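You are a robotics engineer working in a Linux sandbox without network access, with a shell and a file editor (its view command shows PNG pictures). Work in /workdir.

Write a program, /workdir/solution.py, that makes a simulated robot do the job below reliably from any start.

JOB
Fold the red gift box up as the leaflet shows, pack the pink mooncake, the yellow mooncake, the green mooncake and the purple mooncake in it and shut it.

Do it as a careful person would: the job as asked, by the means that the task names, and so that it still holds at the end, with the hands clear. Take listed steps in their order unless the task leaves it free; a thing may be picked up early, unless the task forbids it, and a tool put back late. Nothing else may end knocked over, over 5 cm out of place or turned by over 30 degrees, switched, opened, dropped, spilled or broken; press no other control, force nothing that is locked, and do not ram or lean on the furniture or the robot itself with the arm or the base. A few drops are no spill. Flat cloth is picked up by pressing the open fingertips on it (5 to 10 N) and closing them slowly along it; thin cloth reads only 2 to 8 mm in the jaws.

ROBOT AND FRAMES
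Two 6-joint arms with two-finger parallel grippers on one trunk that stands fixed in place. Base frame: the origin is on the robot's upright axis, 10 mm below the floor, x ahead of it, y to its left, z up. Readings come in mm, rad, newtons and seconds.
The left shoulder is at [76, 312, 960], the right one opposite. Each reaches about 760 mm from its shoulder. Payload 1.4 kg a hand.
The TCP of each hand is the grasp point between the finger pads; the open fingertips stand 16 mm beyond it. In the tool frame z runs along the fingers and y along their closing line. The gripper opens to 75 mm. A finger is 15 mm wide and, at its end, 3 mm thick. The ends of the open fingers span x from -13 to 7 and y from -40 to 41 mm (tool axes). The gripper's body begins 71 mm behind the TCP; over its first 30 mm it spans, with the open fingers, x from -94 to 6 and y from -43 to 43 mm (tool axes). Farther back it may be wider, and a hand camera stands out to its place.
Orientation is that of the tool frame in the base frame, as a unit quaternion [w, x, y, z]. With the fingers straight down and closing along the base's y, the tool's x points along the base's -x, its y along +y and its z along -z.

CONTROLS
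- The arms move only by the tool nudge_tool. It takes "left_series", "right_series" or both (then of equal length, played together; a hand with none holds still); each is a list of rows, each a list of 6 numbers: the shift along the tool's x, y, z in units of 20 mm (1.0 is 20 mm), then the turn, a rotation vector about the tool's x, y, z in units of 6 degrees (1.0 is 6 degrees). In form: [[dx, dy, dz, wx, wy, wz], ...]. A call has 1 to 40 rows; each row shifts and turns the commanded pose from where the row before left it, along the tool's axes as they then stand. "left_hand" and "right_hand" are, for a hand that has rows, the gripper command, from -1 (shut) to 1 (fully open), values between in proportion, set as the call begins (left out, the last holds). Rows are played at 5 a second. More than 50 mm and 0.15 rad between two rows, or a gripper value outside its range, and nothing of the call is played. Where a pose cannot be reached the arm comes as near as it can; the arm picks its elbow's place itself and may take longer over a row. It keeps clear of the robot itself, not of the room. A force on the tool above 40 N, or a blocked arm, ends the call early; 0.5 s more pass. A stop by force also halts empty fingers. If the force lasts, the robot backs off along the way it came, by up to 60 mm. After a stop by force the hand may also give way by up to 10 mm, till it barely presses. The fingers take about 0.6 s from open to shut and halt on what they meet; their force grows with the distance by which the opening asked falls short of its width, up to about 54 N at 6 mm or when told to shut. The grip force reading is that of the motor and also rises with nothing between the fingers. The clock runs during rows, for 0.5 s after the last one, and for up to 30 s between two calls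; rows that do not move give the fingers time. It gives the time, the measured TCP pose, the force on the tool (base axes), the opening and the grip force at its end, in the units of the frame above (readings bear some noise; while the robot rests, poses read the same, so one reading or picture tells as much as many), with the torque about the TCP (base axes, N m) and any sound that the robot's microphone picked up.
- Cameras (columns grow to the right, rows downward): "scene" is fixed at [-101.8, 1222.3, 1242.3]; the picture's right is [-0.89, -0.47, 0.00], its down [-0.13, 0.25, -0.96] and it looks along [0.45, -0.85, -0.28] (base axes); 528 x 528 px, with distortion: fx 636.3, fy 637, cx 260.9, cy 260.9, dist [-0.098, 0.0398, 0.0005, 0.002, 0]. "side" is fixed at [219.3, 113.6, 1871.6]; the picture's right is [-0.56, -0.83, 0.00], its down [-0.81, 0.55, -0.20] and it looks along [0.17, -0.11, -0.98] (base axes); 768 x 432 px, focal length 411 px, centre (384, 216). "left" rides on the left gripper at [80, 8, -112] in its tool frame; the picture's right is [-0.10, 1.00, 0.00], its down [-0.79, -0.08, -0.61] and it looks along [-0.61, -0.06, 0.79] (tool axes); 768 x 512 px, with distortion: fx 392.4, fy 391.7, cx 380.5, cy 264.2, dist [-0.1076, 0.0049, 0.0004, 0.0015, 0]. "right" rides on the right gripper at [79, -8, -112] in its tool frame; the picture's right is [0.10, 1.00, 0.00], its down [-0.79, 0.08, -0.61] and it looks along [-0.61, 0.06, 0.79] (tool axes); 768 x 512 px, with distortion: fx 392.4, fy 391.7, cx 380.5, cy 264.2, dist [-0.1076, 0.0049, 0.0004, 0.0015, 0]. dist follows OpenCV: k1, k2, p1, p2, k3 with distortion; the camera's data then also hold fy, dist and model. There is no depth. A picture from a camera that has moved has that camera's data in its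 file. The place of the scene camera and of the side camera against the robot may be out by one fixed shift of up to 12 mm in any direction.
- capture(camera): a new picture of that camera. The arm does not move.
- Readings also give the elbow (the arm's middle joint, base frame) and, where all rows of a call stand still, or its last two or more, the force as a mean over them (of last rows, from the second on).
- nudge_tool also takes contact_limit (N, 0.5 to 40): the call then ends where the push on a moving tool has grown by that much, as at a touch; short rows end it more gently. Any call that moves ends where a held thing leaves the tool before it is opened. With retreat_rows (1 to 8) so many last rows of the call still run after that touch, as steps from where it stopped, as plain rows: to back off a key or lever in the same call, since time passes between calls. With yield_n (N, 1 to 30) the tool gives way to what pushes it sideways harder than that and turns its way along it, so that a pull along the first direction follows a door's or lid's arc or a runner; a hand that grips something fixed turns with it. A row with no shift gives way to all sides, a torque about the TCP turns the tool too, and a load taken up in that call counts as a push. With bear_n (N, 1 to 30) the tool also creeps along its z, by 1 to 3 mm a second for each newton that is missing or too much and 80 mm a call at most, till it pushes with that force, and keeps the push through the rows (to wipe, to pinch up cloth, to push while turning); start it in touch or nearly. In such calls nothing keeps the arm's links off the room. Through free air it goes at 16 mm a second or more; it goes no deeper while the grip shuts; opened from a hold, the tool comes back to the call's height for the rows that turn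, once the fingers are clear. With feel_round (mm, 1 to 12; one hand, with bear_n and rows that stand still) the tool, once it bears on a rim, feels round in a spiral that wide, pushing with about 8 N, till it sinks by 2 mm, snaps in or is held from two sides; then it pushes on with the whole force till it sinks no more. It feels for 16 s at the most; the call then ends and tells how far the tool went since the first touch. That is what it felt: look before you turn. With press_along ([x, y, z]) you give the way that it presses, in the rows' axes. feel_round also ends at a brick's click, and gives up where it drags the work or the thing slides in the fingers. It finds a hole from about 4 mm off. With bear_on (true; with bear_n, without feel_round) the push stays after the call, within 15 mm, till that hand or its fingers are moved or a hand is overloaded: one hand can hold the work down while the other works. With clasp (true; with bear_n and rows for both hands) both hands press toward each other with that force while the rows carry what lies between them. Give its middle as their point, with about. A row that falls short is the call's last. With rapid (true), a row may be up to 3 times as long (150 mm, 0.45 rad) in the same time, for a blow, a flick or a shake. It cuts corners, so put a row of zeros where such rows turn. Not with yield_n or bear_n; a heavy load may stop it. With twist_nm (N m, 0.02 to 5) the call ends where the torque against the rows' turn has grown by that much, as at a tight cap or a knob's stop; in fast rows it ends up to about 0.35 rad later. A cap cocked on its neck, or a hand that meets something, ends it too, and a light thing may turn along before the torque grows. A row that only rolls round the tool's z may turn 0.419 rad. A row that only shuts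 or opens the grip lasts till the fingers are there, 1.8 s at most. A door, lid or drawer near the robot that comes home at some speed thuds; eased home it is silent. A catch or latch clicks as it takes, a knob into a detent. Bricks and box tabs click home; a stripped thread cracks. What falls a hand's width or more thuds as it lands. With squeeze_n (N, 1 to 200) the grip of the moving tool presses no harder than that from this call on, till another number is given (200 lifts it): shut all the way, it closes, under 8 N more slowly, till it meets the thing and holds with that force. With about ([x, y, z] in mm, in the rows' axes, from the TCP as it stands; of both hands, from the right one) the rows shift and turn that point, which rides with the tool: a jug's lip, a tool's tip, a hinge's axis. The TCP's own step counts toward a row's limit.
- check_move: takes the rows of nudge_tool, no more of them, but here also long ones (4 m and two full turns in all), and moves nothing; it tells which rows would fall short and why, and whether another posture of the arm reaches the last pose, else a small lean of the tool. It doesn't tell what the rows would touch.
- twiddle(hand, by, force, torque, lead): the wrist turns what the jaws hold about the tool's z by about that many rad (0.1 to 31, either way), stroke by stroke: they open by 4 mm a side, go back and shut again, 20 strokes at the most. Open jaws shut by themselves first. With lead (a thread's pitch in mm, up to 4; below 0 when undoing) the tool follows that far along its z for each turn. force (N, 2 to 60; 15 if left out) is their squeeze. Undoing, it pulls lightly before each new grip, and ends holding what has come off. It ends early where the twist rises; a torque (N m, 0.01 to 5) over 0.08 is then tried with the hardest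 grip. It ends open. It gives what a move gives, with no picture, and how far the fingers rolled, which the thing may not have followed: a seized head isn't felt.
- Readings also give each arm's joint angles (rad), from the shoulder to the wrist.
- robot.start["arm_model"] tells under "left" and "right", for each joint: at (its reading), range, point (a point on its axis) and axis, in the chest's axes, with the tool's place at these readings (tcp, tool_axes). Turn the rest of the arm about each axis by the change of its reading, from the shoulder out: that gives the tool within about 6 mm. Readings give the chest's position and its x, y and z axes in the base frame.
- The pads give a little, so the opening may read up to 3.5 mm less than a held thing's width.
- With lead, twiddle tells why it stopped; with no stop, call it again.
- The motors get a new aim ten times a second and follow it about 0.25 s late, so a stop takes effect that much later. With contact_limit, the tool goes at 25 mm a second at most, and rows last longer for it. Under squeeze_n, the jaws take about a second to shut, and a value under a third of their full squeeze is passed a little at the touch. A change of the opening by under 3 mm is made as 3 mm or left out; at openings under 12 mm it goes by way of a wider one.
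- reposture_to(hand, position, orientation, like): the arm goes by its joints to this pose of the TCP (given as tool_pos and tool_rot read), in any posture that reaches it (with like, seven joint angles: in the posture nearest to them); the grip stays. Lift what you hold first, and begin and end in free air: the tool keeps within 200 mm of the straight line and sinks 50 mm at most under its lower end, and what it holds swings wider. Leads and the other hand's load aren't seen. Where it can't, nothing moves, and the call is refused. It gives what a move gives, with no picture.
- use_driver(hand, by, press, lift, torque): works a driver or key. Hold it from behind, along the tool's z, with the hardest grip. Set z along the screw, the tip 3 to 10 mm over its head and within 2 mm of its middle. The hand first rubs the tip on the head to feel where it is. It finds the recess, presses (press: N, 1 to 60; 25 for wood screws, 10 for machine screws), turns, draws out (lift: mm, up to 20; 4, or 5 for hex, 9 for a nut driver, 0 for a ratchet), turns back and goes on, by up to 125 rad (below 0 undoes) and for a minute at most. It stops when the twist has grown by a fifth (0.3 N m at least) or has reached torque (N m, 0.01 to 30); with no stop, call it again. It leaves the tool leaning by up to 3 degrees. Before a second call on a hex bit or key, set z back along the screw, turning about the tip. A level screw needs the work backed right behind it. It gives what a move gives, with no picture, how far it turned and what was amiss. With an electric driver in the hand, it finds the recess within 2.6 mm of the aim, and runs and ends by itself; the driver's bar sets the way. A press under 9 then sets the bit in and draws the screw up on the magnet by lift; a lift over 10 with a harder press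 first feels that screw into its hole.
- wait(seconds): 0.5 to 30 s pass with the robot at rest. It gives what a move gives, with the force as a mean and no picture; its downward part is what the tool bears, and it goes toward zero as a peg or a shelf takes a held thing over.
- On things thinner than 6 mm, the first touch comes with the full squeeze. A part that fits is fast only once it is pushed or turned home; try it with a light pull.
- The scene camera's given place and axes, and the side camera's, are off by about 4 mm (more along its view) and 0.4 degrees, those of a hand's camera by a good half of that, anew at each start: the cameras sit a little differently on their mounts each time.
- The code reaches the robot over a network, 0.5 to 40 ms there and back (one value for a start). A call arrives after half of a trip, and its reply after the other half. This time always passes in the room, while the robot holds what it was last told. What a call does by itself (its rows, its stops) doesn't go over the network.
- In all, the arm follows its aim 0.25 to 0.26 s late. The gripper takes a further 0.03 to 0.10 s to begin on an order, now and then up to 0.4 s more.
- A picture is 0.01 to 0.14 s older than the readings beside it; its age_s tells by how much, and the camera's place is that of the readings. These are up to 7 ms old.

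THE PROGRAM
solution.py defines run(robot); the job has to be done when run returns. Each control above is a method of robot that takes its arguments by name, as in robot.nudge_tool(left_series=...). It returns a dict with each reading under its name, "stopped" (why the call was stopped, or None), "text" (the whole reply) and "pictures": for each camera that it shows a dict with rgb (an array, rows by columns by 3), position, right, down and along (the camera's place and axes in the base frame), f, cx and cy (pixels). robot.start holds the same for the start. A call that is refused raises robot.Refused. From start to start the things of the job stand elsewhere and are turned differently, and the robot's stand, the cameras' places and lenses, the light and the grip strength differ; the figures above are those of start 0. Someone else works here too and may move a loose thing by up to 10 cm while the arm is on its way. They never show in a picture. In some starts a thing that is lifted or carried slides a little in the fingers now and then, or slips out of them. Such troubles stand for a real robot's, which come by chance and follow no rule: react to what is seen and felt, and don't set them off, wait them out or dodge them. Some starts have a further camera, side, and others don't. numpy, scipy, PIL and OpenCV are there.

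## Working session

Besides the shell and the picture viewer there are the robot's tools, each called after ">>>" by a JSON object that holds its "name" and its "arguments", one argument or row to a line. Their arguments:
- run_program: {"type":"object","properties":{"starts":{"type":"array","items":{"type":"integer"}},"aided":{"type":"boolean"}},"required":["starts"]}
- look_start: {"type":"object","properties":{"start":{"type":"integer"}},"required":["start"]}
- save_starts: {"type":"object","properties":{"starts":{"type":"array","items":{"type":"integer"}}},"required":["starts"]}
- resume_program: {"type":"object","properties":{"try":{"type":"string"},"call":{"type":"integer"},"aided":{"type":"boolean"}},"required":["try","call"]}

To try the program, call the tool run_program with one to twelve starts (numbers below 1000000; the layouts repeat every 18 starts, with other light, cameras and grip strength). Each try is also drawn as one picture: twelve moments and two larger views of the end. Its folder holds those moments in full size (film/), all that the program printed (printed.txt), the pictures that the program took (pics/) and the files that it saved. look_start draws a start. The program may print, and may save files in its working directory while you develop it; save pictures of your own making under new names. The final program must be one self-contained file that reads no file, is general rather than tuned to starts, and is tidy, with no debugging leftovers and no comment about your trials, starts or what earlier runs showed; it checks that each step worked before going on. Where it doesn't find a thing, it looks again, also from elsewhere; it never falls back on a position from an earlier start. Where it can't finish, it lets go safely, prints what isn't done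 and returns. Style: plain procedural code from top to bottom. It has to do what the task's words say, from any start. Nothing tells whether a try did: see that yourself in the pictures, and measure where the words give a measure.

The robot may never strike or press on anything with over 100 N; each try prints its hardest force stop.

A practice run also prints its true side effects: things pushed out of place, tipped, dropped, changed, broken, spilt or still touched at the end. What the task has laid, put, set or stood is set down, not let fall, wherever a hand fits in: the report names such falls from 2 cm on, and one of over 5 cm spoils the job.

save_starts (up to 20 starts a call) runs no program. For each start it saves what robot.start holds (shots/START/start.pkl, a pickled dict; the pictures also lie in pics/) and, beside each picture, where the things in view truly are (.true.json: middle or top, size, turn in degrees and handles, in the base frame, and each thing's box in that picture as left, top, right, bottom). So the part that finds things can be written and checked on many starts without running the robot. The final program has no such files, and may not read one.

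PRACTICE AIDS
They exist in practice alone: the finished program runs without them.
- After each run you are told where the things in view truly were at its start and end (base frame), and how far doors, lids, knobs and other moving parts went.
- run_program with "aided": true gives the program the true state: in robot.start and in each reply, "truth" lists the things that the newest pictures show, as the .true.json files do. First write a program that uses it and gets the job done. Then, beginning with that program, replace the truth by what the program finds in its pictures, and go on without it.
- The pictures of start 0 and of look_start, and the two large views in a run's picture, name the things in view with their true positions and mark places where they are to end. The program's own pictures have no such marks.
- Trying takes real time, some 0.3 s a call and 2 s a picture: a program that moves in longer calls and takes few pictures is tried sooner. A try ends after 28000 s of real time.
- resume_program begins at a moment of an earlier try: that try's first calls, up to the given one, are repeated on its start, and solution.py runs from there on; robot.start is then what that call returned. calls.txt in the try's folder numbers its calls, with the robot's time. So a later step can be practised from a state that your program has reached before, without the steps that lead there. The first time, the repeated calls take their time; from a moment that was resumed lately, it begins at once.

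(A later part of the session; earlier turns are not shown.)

>>> {"name": "resume_program", "arguments": {
  "try": "014_start6",
  "call": 39,
  "aided": true
}}

```text
start 6: the program ran to its end; ended at 163 s after 73 calls; force stops 0; side effects: none; picture: runs/024_start6/film.png
truly, at the start (base frame, mm): red gift box middle [415.0, -82.0, 733.0], turned -81.0 degrees; pink mooncake middle [655.0, -297.0, 744.0], turned 113.0 degrees; red gift box inside top [419.0, -81.0, 735.0], turned -81.0 degrees; yellow mooncake middle [468.0, -390.0, 744.0], turned 42.0 degrees; green mooncake middle [372.0, 247.0, 744.0], turned 126.0 degrees; purple mooncake middle [613.0, 218.0, 744.0], turned -167.0 degrees; red gift box left inner wall middle [386.0, 97.0, 733.0], turned to 0.0 degrees (shut 90.0, open 0.0); red gift box left front ear middle [306.0, 15.0, 733.0], turned to -0.0 degrees (shut 90.0, open 0.0); red gift box left wall top middle [391.0, 66.0, 733.0], turned to 0.0 degrees (shut 90.0, open 0.0); red gift box left outer wall middle [396.0, 34.0, 733.0], turned to 0.0 degrees (shut 90.0, open 0.0); red gift box front wall middle [323.0, -97.0, 733.0], turned to 0.0 degrees (shut 90.0, open 0.0); red gift box right front ear middle [343.0, -209.0, 733.0], turned to -0.0 degrees (shut 90.0, open 0.0); red gift box left back ear middle [487.0, 45.0, 733.0], turned to 0.0 degrees (shut 90.0, open 0.0); red gift box right outer wall middle [434.0, -198.0, 733.0], turned to 0.0 degrees (shut 90.0, open 0.0); red gift box right wall top middle [439.0, -230.0, 733.0], turned to 0.0 degrees (shut 90.0, open 0.0); red gift box right inner wall middle [444.0, -261.0, 733.0], turned to 0.0 degrees (shut 90.0, open 0.0)
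truly, at the end (base frame, mm): red gift box middle [416.0, -82.0, 733.0], turned -79.0 degrees; pink mooncake middle [655.0, -297.0, 744.0], turned 113.0 degrees; red gift box inside top [420.0, -81.0, 735.0], turned -79.0 degrees; yellow mooncake middle [468.0, -390.0, 744.0], turned 42.0 degrees; green mooncake middle [372.0, 247.0, 744.0], turned 126.0 degrees; purple mooncake middle [613.0, 218.0, 744.0], turned -167.0 degrees; red gift box right front ear middle [347.0, -211.0, 736.0], turned to 0.0 degrees (shut 90.0, open 0.0); red gift box front wall middle [325.0, -100.0, 736.0], turned to 4.6 degrees (shut 90.0, open 0.0); red gift box left wall top middle [387.0, 65.0, 734.0], turned to -0.0 degrees (shut 90.0, open 0.0); red gift box left inner wall middle [381.0, 96.0, 734.0], turned to -0.0 degrees (shut 90.0, open 0.0); red gift box left outer wall middle [393.0, 33.0, 734.0], turned to 0.0 degrees (shut 90.0, open 0.0); red gift box left back ear middle [484.0, 47.0, 734.0], turned to 0.0 degrees (shut 90.0, open 0.0); red gift box right outer wall middle [438.0, -198.0, 734.0], turned to 0.0 degrees (shut 90.0, open 0.0); red gift box left front ear middle [304.0, 12.0, 736.0], turned to 0.0 degrees (shut 90.0, open 0.0); red gift box right wall top middle [444.0, -229.0, 734.0], turned to -0.0 degrees (shut 90.0, open 0.0); red gift box right inner wall middle [450.0, -261.0, 734.0], turned to -0.0 degrees (shut 90.0, open 0.0)
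truly, parts that move: red gift box left inner wall turns from 90 (shut) to 0 (open) degrees: 0 at the start, 0 to 0 on the way, -0 at the end; red gift box left front ear turns from 90 (shut) to 0 (open) degrees: -0 at the start, -0 to -0 on the way, 0 at the end; red gift box left wall top turns from 90 (shut) to 0 (open) degrees: 0 at the start, 0 to 0 on the way, -0 at the end; red gift box left outer wall turns from 90 (shut) to 0 (open) degrees: 0 at the start, 0 to 0 on the way, 0 at the end; red gift box front wall turns from 90 (shut) to 0 (open) degrees: 0 at the start, 0 to 4.6 on the way, 4.6 at the end; red gift box right front ear turns from 90 (shut) to 0 (open) degrees: -0 at the start, -0 to -0 on the way, 0 at the end; red gift box left back ear turns from 90 (shut) to 0 (open) degrees: 0 at the start, 0 to 0 on the way, 0 at the end; red gift box right outer wall turns from 90 (shut) to 0 (open) degrees: 0 at the start, 0 to 0 on the way, 0 at the end
```

```bash
cd /workdir && ./o
```

```text
== runs/024_start6
rake 42
40 curl l(94 195 14)e(1 -4 0)F(0 0 1) GM=372,247,744/126 PM=613,218,744/-167 PM=655,-297,744/113 RGB=415,-82,733/-81 YM=468,-390,744/42 
41 curl l(93 197 -1)e(-1 -3 3)F(3 -3 1)  
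42 curl l(92 194 1)e(1 -4 -8)F(-3 3 12)  
43 curl l(92 194 1)e(-2 -4 -6)F(2 0 13) RGB=415,-82,734/-81 
44 curl l(92 194 1)e(-2 -4 -7)F(0 2 14)g73  
45 curl l(95 187 21)e(-8 -9 -17)F(-2 -1 12)g19LIM-0.14 RGB=414,-82,734/-81 
46 curl l(95 187 21)e(-5 -7 -14)F(-2 0 9)g24LIM-0.04  
47 let_go l(115 180 57)e(4 0 4)F(-4 3 1)g24LIM-0.04  
48 back_wa l(147 195 50)e(4 0 -3)F(1 1 1)  
49 hold r(80 -35 15)e(0 -4 1)F(0 1 1)  
50 hold r(80 -35 1)e(-1 -2 3)F(1 0 3)  
51 hold r(79 -37 4)e(3 0 -2)F(0 -2 19)  
52 back_wa l(142 195 14)e(0 -4 0)F(1 -2 1)  
53 move l(132 195 0)e(2 0 2)F(2 -3 1)  
54 move l(122 195 0)e(-6 -1 5)F(1 -4 2)  
55 move l(122 195 0)e(-11 -2 6)F(2 -2 1)  
56 move l(122 195 4)e(-18 0 14)F(0 -1 0)  
57 move l(120 193 26)e(-18 -2 13)F(-1 -1 0)  
58 move l(119 182 59)e(-16 -5 11)F(0 -1 -1)  
59 move l(117 163 88)e(-15 -6 7)F(-1 2 -2) RGB=414,-82,733/-81 
60 move l(115 137 110)e(-14 -9 7)F(-1 3 0)  
61 move l(114 106 125)e(-6 -9 -1)F(-1 3 0)  
62 move l(112 73 132)e(-3 -10 -2)F(-1 3 0)  
63 move l(112 39 130)e(-1 -11 -3)F(-1 2 1)  
66 move l(80 45 95)e(2 -15 -3)F(1 -2 0)  
67 move l(60 57 51)e(5 -30 -11)F(1 -2 0)  
68 move l(60 44 47)e(11 -33 -24)F(-1 1 -2)  
69 move l(60 33 41)e(13 -28 -23)F(-1 2 -2)  
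72 move l(60 44 47)e(4 2 -6)F(0 -1 0)  
73 move l(60 61 51)e(0 3 3)F(1 -2 1) RGB=415,-82,733/-81 
74 move l(60 78 49)e(-1 1 2)F(1 -2 1)  
75 move l(170 90 70)e(0 3 -5)F(-2 2 0)  
76 let_go r(182 -37 122)e(4 7 0)F(0 0 0) RGB=415,-83,734/-80 
78 main l(190 -30 100)e(-2 0 1)F(-1 3 1)  
79 curl r(45 -90 14)e(1 -4 0)F(1 -1 1)  
80 curl r(44 -87 -1)e(1 -1 5)F(2 -3 3) RGB=416,-83,733/-80 
81 curl r(45 -88 1)e(1 -2 2)F(-1 3 14) RGB=416,-82,734/-80 
82 curl r(45 -88 1)e(-1 1 2)F(-1 -2 18)  
83 curl r(45 -88 1)e(-1 1 2)F(0 -2 17)  
84 curl r(45 -88 1)e(-1 1 2)F(-1 -5 19)  
85 curl r(45 -88 1)e(0 3 2)F(-1 -3 18)g68  
86 curl r(45 -82 23)e(-3 24 -20)F(2 -2 8)g6 FW=4 RGB=413,-83,734/-81 
87 curl r(45 -82 23)e(-2 19 -18)F(-1 2 7)g11  
88 let_go r(43 -88 55)e(-2 -1 3)F(-1 3 0)g11  
89 front_w r(55 -135 60)e(3 -10 -1)F(0 2 -1)  
90 hold l(42 10 15)e(4 -2 -2)F(0 0 1)  
91 hold l(42 10 1)e(1 -1 4)F(1 1 1)  
92 hold l(43 9 4)e(4 -7 -7)F(-1 1 20) RGB=413,-83,733/-81 
93 front_w r(55 -132 15)e(7 -14 -5)F(0 -1 0)  
94 move r(55 -130 3)e(4 -6 -1)F(1 -4 8)  
95 move r(55 -122 3)e(3 -11 0)F(3 -12 22)  
96 move r(55 -122 3)e(2 -10 1)F(3 -15 22)  
97 move r(55 -117 16)e(-8 37 21)F(0 0 -1) FW=5 RGB=416,-82,733/-79 
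98 move r(55 -109 29)e(-9 39 25)F(0 0 -2)  
99 move r(55 -98 39)e(-6 36 22)F(-1 0 -2)  
100 move r(55 -84 46)e(-3 33 18)F(-1 -2 0)  
101 move r(55 -72 49)e(1 42 22)F(0 -2 0)  
102 move r(55 -60 49)e(-1 40 18)F(0 -1 0)  
103 move r(55 -48 46)e(1 36 12)F(-2 -2 0)  
104 move r(55 -36 41)e(3 28 6)F(0 -3 1)  
105 move r(55 -27 32)e(5 15 -1)F(0 -2 1)  
106 move r(55 -36 41)e(3 1 1)F(0 2 0)  
107 move r(55 -60 49)e(1 -5 -1)F(0 2 0)  
108 move r(55 -80 47)e(2 -6 -2)F(0 1 0)  
109 move r(55 -95 38)e(1 -4 -1)F(1 2 -1)  
110 move r(55 -105 90)e(-4 11 6)F(-1 -1 -1)  
111 let_go l(148 3 117)e(-4 8 2)F(-2 2 1)  
END t=0 FW=5 GM=372,247,744/126 PM=613,218,744/-167 PM=655,-297,744/113 RGB=416,-82,733/-79 YM=468,-390,744/42
```

```bash
cd /workdir && ls && cat src/a_core.py
```

```text
ba.py
dry.py
exp
fitflat.py
fits013.pkl
kfit.py
kin.py
ld.py
lib0.py
lib1.py
m.py
mk.py
o
pics
runs
shots
sim.py
solution.py
src
start0
sur.py
t.py
t2.py
tips.py
util.py
v
"""Fold the red gift box as its leaflet shows, pack the four mooncakes and shut it.

Lengths are in mm. The box frame has its origin on the table under the middle of the box's
floor, with u to the box's right and v toward its lid.
"""
import cv2
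import numpy as np
from scipy.ndimage import map_coordinates
from scipy.optimize import least_squares
from scipy.spatial.transform import Rotation

HANDS = ("left", "right")
SIDE = {"left": -1, "right": 1}
OTHER = {"left": "right", "right": "left"}


class Unfinished(Exception):
    """A step that cannot be completed."""


# ---------------------------------------------------------------- rotations

DOWN = np.diag([-1.0, 1.0, -1.0])


def rot(vector):
    return cv2.Rodrigues(np.asarray(vector, float))[0]


def unrot(matrix):
    return Rotation.from_matrix(matrix).as_rotvec()


def turn(axis, degrees):
    return rot(np.eye(3)["xyz".index(axis)] * np.radians(degrees))


def cos(degrees):
    return np.cos(np.radians(degrees))


def sin(degrees):
    return np.sin(np.radians(degrees))


def wrap(degrees, period=360):
    return (degrees + period / 2) % period - period / 2


# ---------------------------------------------------------------- the blank

CARD = 2.5


def cut_blank():
    """Each panel's parent, a point on its crease, the way it extends from there, and its outline."""
    def both(half):
        return half + [(-u, v) for u, v in half[::-1]]

    panels = {
        "floor": (None, None, None, both([(88.5, -64), (88.5, 64)])),
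        "front wall": ("floor", (0, -64), (0, -1), both([(4, -113), (12.5, -122.7), (86, -122.7), (86, -64)])),
        "back wall": ("floor", (0, 64), (0, 1), both([(86, 64), (86, 122.7)])),
        "lid": ("back wall", (0, 122.7), (0, 1), both([(78, 122.7), (78, 246.3)])),
        "tuck flap": ("lid", (0, 246.3), (0, 1), both([(73, 246.3), (73, 280), (70, 290), (62, 297.5), (52, 300.3)])),
    }
    ear = [(85.2, 68.2), (141.5, 68.2), (145.7, 72.5), (145.7, 104.6), (120.7, 118.4), (85.2, 120.7)]
    wing = [(77.5, 125), (87, 127.3), (97, 134), (107, 144.6), (117, 159.7), (126.6, 178.4), (126.6, 224.3),
            (77.5, 241.5)]
    for side, s in SIDE.items():
        for name, parent, outline in (
                ("outer wall", "floor", [(88.5, -66.3), (146.5, -66.3), (146.5, 66.3), (88.5, 66.3)]),
                ("wall top", side + " outer wall", [(146.5, -61.8), (153, -61.8), (153, 61.8), (146.5, 61.8)]),
                ("inner wall", side + " wall top", [(153, -61.6), (210.3, -58.7), (210.3, 58.7), (153, 61.6)]),
                ("front ear", "front wall", [(u, -v) for u, v in ear]),
                ("back ear", "back wall", ear),
                ("lid wing", "lid", wing)):
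            panels[f"{side} {name}"] = (parent, (s * outline[0][0], 0), (s, 0), [(s * u, v) for u, v in outline])
    return panels


PANELS = cut_blank()
CREASES = list(PANELS)[1:]

# ---------------------------------------------------------------- what the pictures tell
# One vector holds the box's place (x, y, table height, heading in degrees), its creases' angles
# (degrees), each arm's errors (joint zeros, then its mount's shift and tilt, then its camera's
# tilt, in mrad and mm), each fixed camera's errors, and the leeway granted to the newest picture.

BOX = np.arange(4)
FOLD = {name: 4 + i for i, name in enumerate(CREASES)}
ERRORS = {"left": np.arange(20, 35), "right": np.arange(35, 50), "scene": np.arange(50, 56), "side": np.arange(56, 62)}
LEEWAY = np.arange(62, 68)
ARM_DOUBT = [30, 30, 30, 60, 50, 60, 8, 5, 5, 10, 15, 5, 4, 4, 4]
CAMERA_DOUBT = [8, 8, 8, 7, 7, 7]
ARM_USUAL = [0, 0, 0, 0, 0, 0, 7, 0, 0, 0, -18, 0, 0, 0, 0]
belief = np.r_[np.zeros(20), ARM_USUAL * 2, np.zeros(18)]
covariance = np.diag(np.r_[30, 30, 20, 5, [0.01] * 16, ARM_DOUBT * 2, CAMERA_DOUBT * 2, [1] * 6] ** 2.0)


def doubt(indices, amount):
    """Allow for these figures having changed by about this much."""
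    covariance[indices, indices] += np.square(amount)


def angle(crease):
    return belief[FOLD[crease]]


def panel_frames(state):
    """For each panel, the rotation and shift that take its flat outline into the base frame."""
    frames = {"floor": (turn("z", state[3]), state[:3] + [0, 0, CARD / 2])}
    for name in CREASES:
        parent, crease, way, _ = PANELS[name]
        rotation, shift = frames[parent]
        fold = rot(np.array([way[1], -way[0], 0]) * np.radians(state[FOLD[name]]))
        crease = np.array([*crease, 0])
        frames[name] = (rotation @ fold, shift + rotation @ (crease - fold @ crease))
    return frames


# ---------------------------------------------------------------- the arms
# A pose is the place of the point between the fingers' ends, and the tool's axes.

TIP = 16
JOINT_LOW = np.array([-2.583, -1.535, 0.035, -1.535, 0.035, -2.059])
JOINT_HIGH = np.array([3.019, 2.059, 3.054, 1.535, 3.106, 2.059])
STIFFNESS = np.array([80, 80, 80, 10, 10, 10]) * 1000.0  # N mm per rad
FRICTION = np.array([6, 19, 14, 15, 15, 17]) / 1000      # rad that a joint trails its aim
SAG = np.array([0, -2, -2, 0, 0, 0]) / 1000              # rad
PLAY = np.array([4, 3, 0, 3.5, 4.5, 4]) / 1000           # rad that a link trails its motor
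FLEX = np.array([0, 1.8, 0.5, 21, 16, 0]) / 1000         # rad per N m of the arm's own weight
arms = {hand: {} for hand in HANDS}


def forward(hand, joints):
    """The nominal pose at these joint angles, and the torque of the arm's weight on each joint."""
    s = -SIDE[hand]
    points = np.array([[60, 0, 919], [80, 0, 960], [80, 0, 1224], [325, 0, 1284], [364.5, 0, 1210], [325, 0, 1175],
                       [281, 0, 1027.7]]) + [0, 300 * s, 0]
    axes = np.array([[0, 0, -s], [0, 1, 0], [0, 1, 0], [0, 1, 0], [s, 0, 0], [0, 0, s]], float)
    tool = DOWN
    for i, change in enumerate(joints - np.array([0, 0, 1, 1, 1, 0]) * np.pi / 2):
        step = rot(axes[i] * change)
        points[i + 1:] = points[i] + (points[i + 1:] - points[i]) @ step.T
        axes[i + 1:] = axes[i + 1:] @ step.T
        tool = step @ tool
    centres = np.array([points[0], points[1:3].mean(0), points[2:4].mean(0), points[3], points[4],
                        points[6] + tool @ [-30, 0, -120]])
    borne = np.triu(np.ones((6, 6))) * [0, 11.8, 9.8, 4.4, 3.9, 7.8]
    moment = (borne @ centres - borne.sum(1)[:, None] * points[:6]) / 1000
    return points[6], tool, moment[:, 0] * axes[:, 1] - moment[:, 1] * axes[:, 0]


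def inverse(hand, place, tool):
    """The nominal joint angles for a pose, and how far they are from a limit (below 0: out of reach)."""
    s = -SIDE[hand]
    wrist = place + tool @ [-44, 0, -182.3] - [60, 300 * s, 960]
    bearing = np.arctan2(wrist[1], wrist[0])
    local = rot([0, 0, -bearing]) @ tool @ DOWN
    pitch = np.arctan2(local[0, 2], local[2, 2])
    roll = -np.arcsin(np.clip(local[1, 2], -1, 1))
    spin = np.arctan2(local[1, 0], local[1, 1])
    out, up = np.hypot(wrist[0], wrist[1]) - 20 + 74 * np.sin(pitch), wrist[2] + 74 * np.cos(pitch)
    span, upper, fore = np.hypot(out, up), 264, np.hypot(245, 60)
    bend = np.arccos(np.clip((span ** 2 - upper ** 2 - fore ** 2) / (2 * upper * fore), -1, 1))
    shoulder = np.arctan2(out, up) - np.arctan2(fore * np.sin(bend), upper + fore * np.cos(bend))
    elbow = bend + np.arctan2(60, 245)
    joints = np.array([-s * bearing, shoulder, elbow, np.pi + pitch - shoulder - elbow, np.pi / 2 + s * roll, s * spin])
    return joints, min((joints - JOINT_LOW).min(), (JOINT_HIGH - joints).min(), (512 - span) / 100)


def true_pose(hand, joints, drift, state):
    """Where the hand really is when its joints read so, having last moved the way of drift."""
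    error = state[ERRORS[hand]]
    place, tool, _ = forward(hand, joints + error[:6] / 1000 + FLEX * forward(hand, joints)[2] - PLAY * drift)
    mount, tilt = np.array([60, -300 * SIDE[hand], 920]), rot(error[9:12] / 1000)
    return mount + error[6:9] + tilt @ (place - mount), tilt @ tool


def joints_for(hand, place, tool, *_):
    """The joint readings that really bring the hand to a pose, and how far they are from a limit."""
    error = belief[ERRORS[hand]]
    mount, tilt = np.array([60, -300 * SIDE[hand], 920]), rot(error[9:12] / 1000)
    joints, margin = inverse(hand, mount + tilt.T @ (place - mount - error[6:9]), tilt.T @ tool)
    stretched = margin < min((joints - JOINT_LOW).min(), (JOINT_HIGH - joints).min())
    joints = joints - error[:6] / 1000
    joints -= FLEX * forward(hand, joints)[2]
    return joints, min((joints - JOINT_LOW).min(), (JOINT_HIGH - joints).min(), margin if stretched else np.inf)


def take_readings(reply):
    for hand, arm in arms.items():
        tool = Rotation.from_quat(np.roll(reply[hand + "_tool_rot"], -1)).as_matrix()
        arm["read"] = (np.array(reply[hand + "_tool_pos"]) + TIP * tool[:, 2], tool)
        arm["joints"] = inverse(hand, *arm["read"])[0]
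        arm["force"] = np.array(reply[hand + "_contact_force"])
        arm["torque"] = np.array(reply[hand + "_wrist_torque"])
        arm["gap"] = reply[hand + "_finger_gap"]


def where(hand):
    return true_pose(hand, arms[hand]["joints"], arms[hand]["drift"], belief)


def aim_of(hand):
    return true_pose(hand, arms[hand]["aim"], 0, belief)


def start_afresh(hand):
    """Take the pose that the hand has got to as the one it was told."""
    arm = arms[hand]
    arm.update(told=arm["read"], aim=arm["joints"], drift=np.zeros(6), push=np.zeros(3))


def command_for(hand, place, tool, push, lead):
    """The pose to tell a soft arm so that it gets to this one and pushes with this force.

    lead is 1 to make up for the joints' friction, 0 to let it hold them where they are.
    """
    arm = arms[hand]
    joints = np.clip(joints_for(hand, place, tool)[0], JOINT_LOW, JOINT_HIGH)
    arm["drift"] = np.clip(arm["drift"] + 8 * lead * (joints - arm["aim"]) / FRICTION, -1, 1)
    arm["aim"], arm["push"] = joints, push
    told = joints + SAG + (lead * FRICTION + PLAY) * arm["drift"]
    if push.any():
        here = forward(hand, joints)[0]
        told += [(forward(hand, joints + step)[0] - here) @ push for step in np.eye(6) * 1e-4] / STIFFNESS * 1e4
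    return forward(hand, np.clip(told, JOINT_LOW + 0.01, JOINT_HIGH - 0.01))[:2]


def blend(first, second, share):
    return first[0] + (second[0] - first[0]) * share, first[1] @ rot(unrot(first[1].T @ second[1]) * share)


def steps_between(first, second, length, swing):
    return int(max(np.linalg.norm(second[0] - first[0]) / length,
                   np.linalg.norm(unrot(first[1].T @ second[1])) / swing)) + 1


def move(robot, ways, speed=150, rest=0.0, gap=None, lead=1, **options):
    """Move hands, in step, through their lists of a place, the tool's axes and the push (N) to give there."""
    poses = {hand: [(*aim_of(hand), arms[hand]["push"])] for hand in ways}
    for goals in zip(*ways.values()):
        legs = {hand: (poses[hand][-1], goal) for hand, goal in zip(ways, goals)}
        count = max(max(steps_between(old, new, speed / 5, 0.12), int(np.linalg.norm(new[2] - old[2]) / 10) + 1)
                    for old, new in legs.values())
        for hand, (old, new) in legs.items():
            poses[hand] += [(*blend(old, new, share), old[2] + (new[2] - old[2]) * share)
                            for share in np.linspace(0, 1, count + 1)[1:]]
    for hand in ways:
        if min(joints_for(hand, *pose)[1] for pose in poses[hand][1:]) < -0.25:
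            raise Unfinished(f"the {hand} hand cannot reach far enough")
    rows = {hand: [] for hand in ways}
    for goals in list(zip(*poses.values()))[1:]:
        legs = {hand: (arms[hand]["told"], command_for(hand, *goal, lead)) for hand, goal in zip(ways, goals)}
        parts = max(steps_between(*leg, 46, 0.145) for leg in legs.values())
        for hand, leg in legs.items():
            for part in range(parts):
                (old, old_tool), (new, new_tool) = arms[hand]["told"], blend(*leg, (part + 1) / parts)
                shift = old_tool.T @ (new - TIP * new_tool[:, 2] - old + TIP * old_tool[:, 2])
                rows[hand].append(np.r_[shift / 20, np.degrees(unrot(old_tool.T @ new_tool)) / 6].tolist())
                arms[hand]["told"] = (new, new_tool)
    for hand in ways:
        rows[hand] += [[0.0] * 6] * round(rest * 5)
        if gap is not None:
            options[hand + "_hand"] = gap / 37.5 - 1
    for first in range(0, len(rows[hand]), 40):
        reply = robot.nudge_tool(**{hand + "_series": rows[hand][first:first + 40] for hand in ways}, **options)
        take_readings(reply)
        if reply["stopped"]:
            for hand in ways:
                start_afresh(hand)
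            raise Unfinished(reply["stopped"])


def sole(tool):
    """How far the lowest corner of the shut fingers' end lies below its middle."""
    return np.array([0, 0, 5.5 * abs(tool[2, 0]) + 3 * abs(tool[2, 1])])


def box_pose(hand, place, attitude=(0, 0, 0), push=(0, 0, 0), jaw=0):
    """A goal in the box frame, mirrored for the left hand so that u counts toward the hand's own side.

    The attitude is in degrees: from pointing down with the jaws closing along u, the hand spins (its
    camera outward), leans (its fingers inward) and rakes (its fingers toward the lid). The point
    placed lies jaw mm along the closing line, toward the outer finger.
    """
    (spin, lean, rake), s, heading = attitude, SIDE[hand], turn("z", belief[3])
    tool = heading @ turn("z", 90) @ turn("x", s * lean) @ turn("y", -rake) @ turn("z", s * spin) @ DOWN
    mirrored = heading * [s, 1, 1]
    return belief[:3] + mirrored @ place + s * jaw * tool[:, 1] + sole(tool), tool, mirrored @ push


def in_box(hand):
    """Where the fingers' end is, in the same mirrored box frame."""
    place, tool = where(hand)
    return turn("z", -belief[3]) @ (place - sole(tool) - belief[:3]) * [SIDE[hand], 1, 1]


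def go(robot, hands, *goals, **options):
    """Move one hand, or both alike, through goals given as for box_pose."""
    hands = [hands] if hands in HANDS else hands
    move(robot, {hand: [box_pose(hand, *goal) for goal in goals] for hand in hands}, **options)


def shifted(hand, pose, shift=(0, 0, 0), push=(0, 0, 0)):
    """A goal that lies this far from a pose, in the mirrored box frame."""
    mirrored = turn("z", belief[3]) * [SIDE[hand], 1, 1]
    return pose[0] + mirrored @ shift, pose[1], mirrored @ push
```

```bash
cd /workdir && cat src/b_see.py src/c_steps.py
```

```text
# ---------------------------------------------------------------- seeing

def corners(xs, ys, zs):
    return np.array([(x, y, z) for x in xs for y in ys for z in zs], float)


FINGER_SECTIONS = [corners((x, 6), (0, y), (z,)) for x, y, z in ((-5, 3, 0), (-32, 8, -28), (-45, 12, -38), (-95, 24, -66))]
HAND_BODY = [corners((-95, 6), (-62, 62), (-66, -105)), corners((-80, -8), (-36, 36), (-100, -270)),
             corners((68, 104), (-18, 18), (-124, -158)), corners((-10, 80), (-8, 8), (-135, -160))]


def hand_solids(hand):
    """Convex pieces that cover a hand and its forearm as they now stand."""
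    place, tool = where(hand)
    fingers = [(np.vstack(pair) + [0, arms[hand]["gap"] / 2, 0]) * [1, s, 1]
               for s in (-1, 1) for pair in zip(FINGER_SECTIONS, FINGER_SECTIONS[1:])]
    solids = [place + piece @ tool.T for piece in fingers + HAND_BODY]
    swing, shoulder = np.degrees(arms[hand]["joints"][:2])
    mount = np.array([60, -300 * SIDE[hand], 960])
    elbow = mount + turn("z", SIDE[hand] * swing) @ [20 + 264 * sin(shoulder), 0, 264 * cos(shoulder)]
    cube = corners(*[(-45, 45)] * 3)
    return solids + [np.vstack([elbow + cube, end + cube]) for end in (mount, place + tool @ [-44, 0, -182] + [0, 0, 70])]


def camera_pose(shot, state):
    """The camera's real place and axes for a picture."""
    error, leeway = state[ERRORS[shot["camera"]]], state[LEEWAY]
    axes = np.array([shot["right"], shot["down"], shot["along"]]).T
    if shot["camera"] not in HANDS:
        return shot["position"] + error[:3] + leeway[:3], rot(error[3:] / 1000) @ axes
    read_place, read_tool = shot["read"]
    place, tool = true_pose(shot["camera"], shot["joints"], shot["drift"], state)
    tool = tool @ rot(leeway[3:] * 0.004)
    return (place + leeway[:3] * shot["leeway"] + tool @ (read_tool.T @ (shot["position"] - read_place) + shot["mount"]),
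            tool @ rot(error[12:] / 1000) @ read_tool.T @ axes)


def project(shot, pose, points):
    """Pixels of base-frame points; those far outside the view stay outside it."""
    local = (points - pose[0]) @ pose[1]
    depth = np.maximum(local[..., 2], 5)
    x, y = local[..., 0] / depth, local[..., 1] / depth
    if shot.get("dist") is not None:
        k1, k2, p1, p2, k3 = shot["dist"]
        near = np.sqrt(np.minimum(1, 2.2 / (x * x + y * y + 1e-9)))
        a, b = x * near, y * near
        r = a * a + b * b
        gain = 1 + k1 * r + k2 * r ** 2 + k3 * r ** 3
        x, y = x * gain + 2 * p1 * a * b + p2 * (r + 2 * a * a), y * gain + p1 * (r + 2 * b * b) + 2 * p2 * a * b
    return np.stack([shot["f"] * x + shot["cx"], shot.get("fy", shot["f"]) * y + shot["cy"]], -1)


def pick(image, pixels, outside=0):
    return map_coordinates(image, [pixels[..., 1], pixels[..., 0]], output=float, order=1, cval=outside)


def redness(rgb):
    smooth = cv2.GaussianBlur(rgb.astype(np.float32), (0, 0), 0.7)
    return (smooth[..., 0] - smooth[..., 1:].max(-1)) / (smooth[..., 0] + 25)


def develop(camera, picture):
    """Add to a picture where it is red, how far each pixel is from a red edge, and what the arms hide."""
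    shot = dict(picture, camera=camera, position=np.array(picture["position"], float))
    if camera in HANDS:
        arm = arms[camera]
        shot.update(read=arm["read"], joints=arm["joints"], drift=arm["drift"], mount=arm.get("mount", np.zeros(3)),
                    leeway=4 if arm["push"].any() else 1)
    pose = camera_pose(shot, belief)
    hidden = np.zeros(shot["rgb"].shape[:2], np.uint8)
    for hand in HANDS:
        for solid in hand_solids(hand)[:7 if hand == camera else None]:
            if ((solid - pose[0]) @ pose[1][:, 2]).max() > 20:
                cv2.fillConvexPoly(hidden, cv2.convexHull(np.int32(project(shot, pose, solid))), 1)
    shot["hidden"] = cv2.dilate(hidden, np.ones((21, 21) if camera in HANDS else (9, 9), np.uint8))
    shot["red"] = red = np.uint8(redness(shot["rgb"]) > 0.3)
    outside, inside = (cv2.distanceTransform(mask, cv2.DIST_L2, 5) for mask in (1 - red, red))
    shot["edge"] = cv2.GaussianBlur(np.clip(outside - inside + red - 0.5, -200, 200).astype(np.float32), (0, 0), 1)
    return shot


def photograph(robot, camera):
    return develop(camera, robot.capture(camera=camera)["pictures"][camera])


def rim_points(outline):
    """Points along a panel's edges, on both its faces."""
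    outline = np.array(outline, float)
    points = np.vstack([np.linspace(a, b, int(np.linalg.norm(b - a) / 6) + 2)[1:-1]
                        for a, b in zip(outline, np.roll(outline, 1, 0))])
    return np.array([(u, v, z) for u, v in points for z in (-0.6, CARD / 2)])


RIMS = {name: rim_points(panel[3]) for name, panel in PANELS.items()}


def silhouette(shot, state, scale=1.0):
    """The pixels that the card would cover."""
    pose, frames = camera_pose(shot, state), panel_frames(state)
    mask = np.zeros([int(size * scale) for size in shot["red"].shape], np.uint8)
    for name, (rotation, shift) in frames.items():
        faces = np.array([[(u, v, z) for u, v in PANELS[name][3]] for z in (-0.6, CARD / 2)])
        faces = np.int32(((project(shot, pose, faces @ rotation.T + shift) + 0.5) * scale - 0.5) * 8)
        for face in faces if name == "front wall" else [cv2.convexHull(faces.reshape(-1, 2))]:
            cv2.fillPoly(mask, [face], 1, shift=3)
    return mask


def rim_pixels(shot, state):
    frames = panel_frames(state)
    points = np.vstack([RIMS[name] @ rotation.T + shift for name, (rotation, shift) in frames.items()])
    return project(shot, camera_pose(shot, state), points)


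def outline_in_view(shot, state):
    """Which rim points lie on the silhouette's edge, clear of slits and of the arms."""
    mask = cv2.morphologyEx(silhouette(shot, state), cv2.MORPH_CLOSE, np.ones((7, 7), np.uint8))
    pixels = rim_pixels(shot, state)
    return (pick(cv2.blur(mask.astype(np.float32), (3, 3)), pixels, 1) < 0.85) & (pick(shot["hidden"], pixels, 1) == 0)


def agreement(shot, state):
    """The share of the expected outline that lies on a red edge, and how many points were in view."""
    misses = pick(shot["edge"], rim_pixels(shot, state)[outline_in_view(shot, state)])
    return (np.abs(misses) < 2.5).sum() / max(len(misses), 1), len(misses)


def fit(shots, free, guess=None, reaches=(24, 16, 10, 6, 4, 3, 2, 2)):
    """Adjust the free figures till the card's outline lies on the red edges; give them and their covariance."""
    free = np.r_[free, LEEWAY].astype(int)
    state = (belief if guess is None else guess).copy()
    prior = np.linalg.inv(covariance[np.ix_(free, free)])
    for reach in reaches:
        normal, pull = prior.copy(), prior @ (belief - state)[free]
        for shot in shots:
            seen = outline_in_view(shot, state)
            pixels = rim_pixels(shot, state)[seen]
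            misses = pick(shot["edge"], pixels)
            slope = np.stack([(pick(shot["edge"], pixels + d, np.nan) - pick(shot["edge"], pixels - d, np.nan)) / 2
                              for d in np.eye(2)], -1)
            slope = np.nan_to_num(slope)
            weight = 0.15 / (1 + (misses / reach) ** 2) ** 2
            weight *= pick(shot["hidden"], pixels - slope * misses[:, None], 1) == 0
            rates = np.stack([((rim_pixels(shot, state + 0.01 * step)[seen] - pixels) * slope).sum(1) * 100
                              for step in np.eye(len(state))[free]], 1)
            normal += rates.T @ (rates * weight[:, None])
            pull -= rates.T @ (misses * weight)
        state[free] += np.linalg.solve(normal, pull)
    return state, np.linalg.inv(normal)[:-6, :-6]


def accept(free, state, spread):
    belief[free] = state[free]
    covariance[free, :] = covariance[:, free] = 0
    covariance[np.ix_(free, free)] = spread


def find_fingertips(hand, picture):
    """How far a hand's camera sits from its stated place, from where it shows the open fingers' ends."""
    place, tool = arms[hand]["read"]
    pose = (np.array(picture["position"]), np.array([picture["right"], picture["down"], picture["along"]]).T)
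    ends = np.array([place + tool @ [8.5, s * (arms[hand]["gap"] / 2 + 1), -2.5] for s in (-1, 1)])
    found = []
    for s, pixel in zip((-1, 1), project(picture, pose, ends)):
        zoom = np.array([[3, 0, 3 * (40 - pixel[0])], [0, 3, 3 * (28 - pixel[1])]])
        patch = np.log(cv2.warpAffine(picture["rgb"].max(-1).astype(np.float32), zoom, (240, 222)) + 25)
        finger = np.zeros((90, 120), np.float32)
        shape = np.array([(-1.5, 0), (2, 0), (16, 22), (22, 40), (-5, 40), (-6, 22), (-5, 9)]) * [s, 1] + [20, 6]
        cv2.fillPoly(finger, [np.int32(shape * 3)], 1)
        finger = cv2.GaussianBlur(finger, (0, 0), 7.5) - cv2.GaussianBlur(finger, (0, 0), 2.1)
        best = cv2.minMaxLoc(cv2.matchTemplate(patch, finger - finger.mean(), cv2.TM_CCORR))[3]
        found.append(pixel + np.array(best) / 3 - [20, 22])
    result = least_squares(lambda shift: (project(picture, pose, ends - tool @ shift) - found).ravel(), np.zeros(3))
    return result.x if np.abs(result.fun).max() < 1.5 else None




# ---------------------------------------------------------------- getting ready

UP = np.array([0.0, 0.0, 1.0])
FREE = np.zeros(3)


def park(robot, hands, **options):
    move(robot, {hand: [(np.array([230, -430 * SIDE[hand], 960]), DOWN, FREE)] for hand in hands}, speed=220, **options)


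def calibrate(robot, hand):
    free = np.r_[BOX, 20:62]
    for view in (((150, -20, 170), (0, 10, 10)), ((60, 0, 150), (50, 10, 10)), ((60, 80, 110), (10, 15, 25)),
                 ((130, 40, 70), (-30, 45, 0)), ((170, 0, 60), (0, 5, 10)), ((40, -50, 80), (90, 25, 0)),
                 ((50, 0, 70), (80, 10, 20)), ((60, 0, 60), (0, 20, 15))):
        if joints_for(hand, *box_pose(hand, *view))[1] > 0.03:
            go(robot, hand, view, speed=220, rest=0.2, gap=0)
            shot = photograph(robot, hand)
            state, spread = fit([shot], free)
            if agreement(shot, state)[0] > 0.8:
                accept(free, state, spread)
    go(robot, hand, ((120, 0, 150), (0, 20, 15)), speed=220)
    park(robot, [hand])


def reach(hand, goals):
    return min(joints_for(hand, *box_pose(hand, *goal))[1] for goal in goals)


def hold(robot, hand, u, v, attitude, push=(0, 0, -20)):
    go(robot, hand, ((u + 10, v, 100), attitude), ((u, v, 15), attitude), gap=0, speed=200, rest=0.2)
    go(robot, hand, ((u, v, 1), attitude), speed=35)
    move(robot, {hand: [shifted(hand, where(hand), push=push)]}, lead=0)


def let_go(robot, hand, shift=(20, 0, 100)):
    pose = where(hand)
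    move(robot, {hand: [shifted(hand, pose, way) for way in (3 * UP, 12 * UP, shift)]})


def curl(robot, hand, edge, inward, attitude, roll):
    """Bend up a flap that lies flat: one finger pins the card past its crease, the other lifts its edge.

    attitude(a) is the hand's attitude when it has rolled by a degrees over the pinning finger.
    """
    inward = np.array([*inward, 0.0])
    middle = [*edge, 0] + 33 * inward
    go(robot, hand, (middle + 70 * UP, attitude(-2)), (middle + 14 * UP, attitude(-2)), gap=75, rest=0.4)
    middle[:2] += (middle - in_box(hand))[:2] * 0.6
    go(robot, hand, (middle - UP, attitude(-2)), speed=30)
    middle = in_box(hand) * [1, 1, 0] + UP
    go(robot, hand, (middle, attitude(-3.5), -15 * UP))
    for level in np.arange(-2.6, 0.5, 0.6):
        go(robot, hand, (middle, attitude(level), -15 * UP))
        if np.cross(shifted(hand, where(hand), push=inward)[2], UP) @ arms[hand]["torque"] > -0.1:
            break
    go(robot, hand, (middle, attitude(level), -15 * UP), gap=0, squeeze_n=8, rest=0.6)
    pin = middle + (arms[hand]["gap"] / 2 + 7) * inward
    go(robot, hand, *[(pin + (arms[hand]["gap"] / 2 + 7) * (sin(a + 2) * UP - cos(a + 2) * inward), attitude(a), -15 * UP)
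                      for a in np.linspace(0, roll, 9)], rest=1.6)
    move(robot, {hand: [(*aim_of(hand), -10 * UP)]}, gap=min(75, arms[hand]["gap"] + 5))
    let_go(robot, hand, 50 * UP - 25 * inward)


def on_panel(hand, panel, spot, angles, clear=0.0):
    """A spot just outside a panel, and the way that folds it, with creases at these angles (mirrored box frame)."""
    state = belief.copy()
    state[BOX] = 0
    state[[FOLD[name] for name in angles]] = list(angles.values())
    rotation, shift = panel_frames(state)[panel]
    mirror = np.array([SIDE[hand], 1, 1])
    return np.maximum((rotation @ (mirror * [*spot, -clear]) + shift) * mirror, (-999, -999, 0.5)), rotation[:, 2] * mirror


def front_wall(robot, hand):
    refresh()
    curl(robot, hand, (45, -122.7), (0, 1), lambda a: (90, 5, -a), 30)
    refresh()
    attitude, name = (90, 25, 20), "front wall"
    def edge(a, force):
        return on_panel(hand, name, (55, -122.7), {name: a})[0] + [0, 0, -10], attitude, (0, force, 0)
    def face(a, force):
        place, normal = on_panel(hand, name, (55, -112), {name: a}, 4)
        return place, (90, 30, np.interp(a, (80, 140), (20, 5))), normal * force
    go(robot, hand, ((55, -135, 60), attitude), gap=0)
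    hold(robot, OTHER[hand], 42, 10, (90, 40, 0), (0, -1, -22))
    start = max(angle(name), 12)
    go(robot, hand, (edge(start, 0)[0] + [0, -10, 12], attitude))
    go(robot, hand, (edge(start, 0)[0] + [0, -8, 0], attitude), edge(start, 2), edge(start, 5), speed=35)
    go(robot, hand, *[edge(a, 4) for a in (25, 40, 55, 70)], *[face(a, 4.5) for a in (85, 100, 115, 130, 145)], speed=60, rest=2)
    go(robot, hand, *[face(a, 0) for a in (130, 100, 75, 55)], ((55, -105, 90), attitude), speed=100)
    let_go(robot, OTHER[hand], (100, 0, 120))


def back_wall(robot, hand):
    refresh()
    rake = next((r for r in (15, 25, 35) if reach(hand, [((90, 195, 18), (0, -26, r)), ((93, 195, 0), (0, 0, r))]) > 0.08), 42)
    say('rake', rake)
    curl(robot, hand, (126.6, 195), (-1, 0), lambda a: (0, -a, rake), 26)
    refresh()
    wing, name = hand + " lid wing", "back wall"
    def edge(a, force, lift=0):
        place, normal = on_panel(hand, wing, (np.interp(a, (0, 90), (122, 112)), 195), {name: a}, 9)
        return place, (0, 48, np.interp(a, (0, 90), (20, 0))), normal * lift + [-force, 0, 0]
    def face(a, force, spot=(60, 114), panel=name):
        place, normal = on_panel(hand, panel, spot, {name: a}, 6)
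        return place, (0, 45, 0), normal * force
    go(robot, hand, (edge(0, 0)[0] + [25, 0, 50], (0, 48, 20)), gap=0)
    hold(robot, OTHER[hand], 80, -35, (90, 40, 0), (-1, 1, -22))
    go(robot, hand, (edge(0, 0)[0] + [20, 0, 14], (0, 48, 20)))
    go(robot, hand, (edge(0, 0)[0] + [10, 0, 0], (0, 48, 20)), edge(0, 1), edge(0, 3), speed=35)
    go(robot, hand, *[edge(a, 3, 1.5) for a in (5, 15, 30, 45, 60)], *[edge(a, 1, 1.5) for a in (75, 90, 105)], speed=80)
    snap(robot, 'scene', hand)
    go(robot, hand, face(105, 2, (80, 160), 'lid'), face(105, 4), face(120, 4), face(135, 4), speed=70, rest=2)
    snap(robot, 'scene', hand)
    go(robot, hand, face(120, 0), face(100, 0), face(80, 0), ((170, 90, 70), (0, 45, 0)))
    let_go(robot, OTHER[hand], (100, 0, 120))
```

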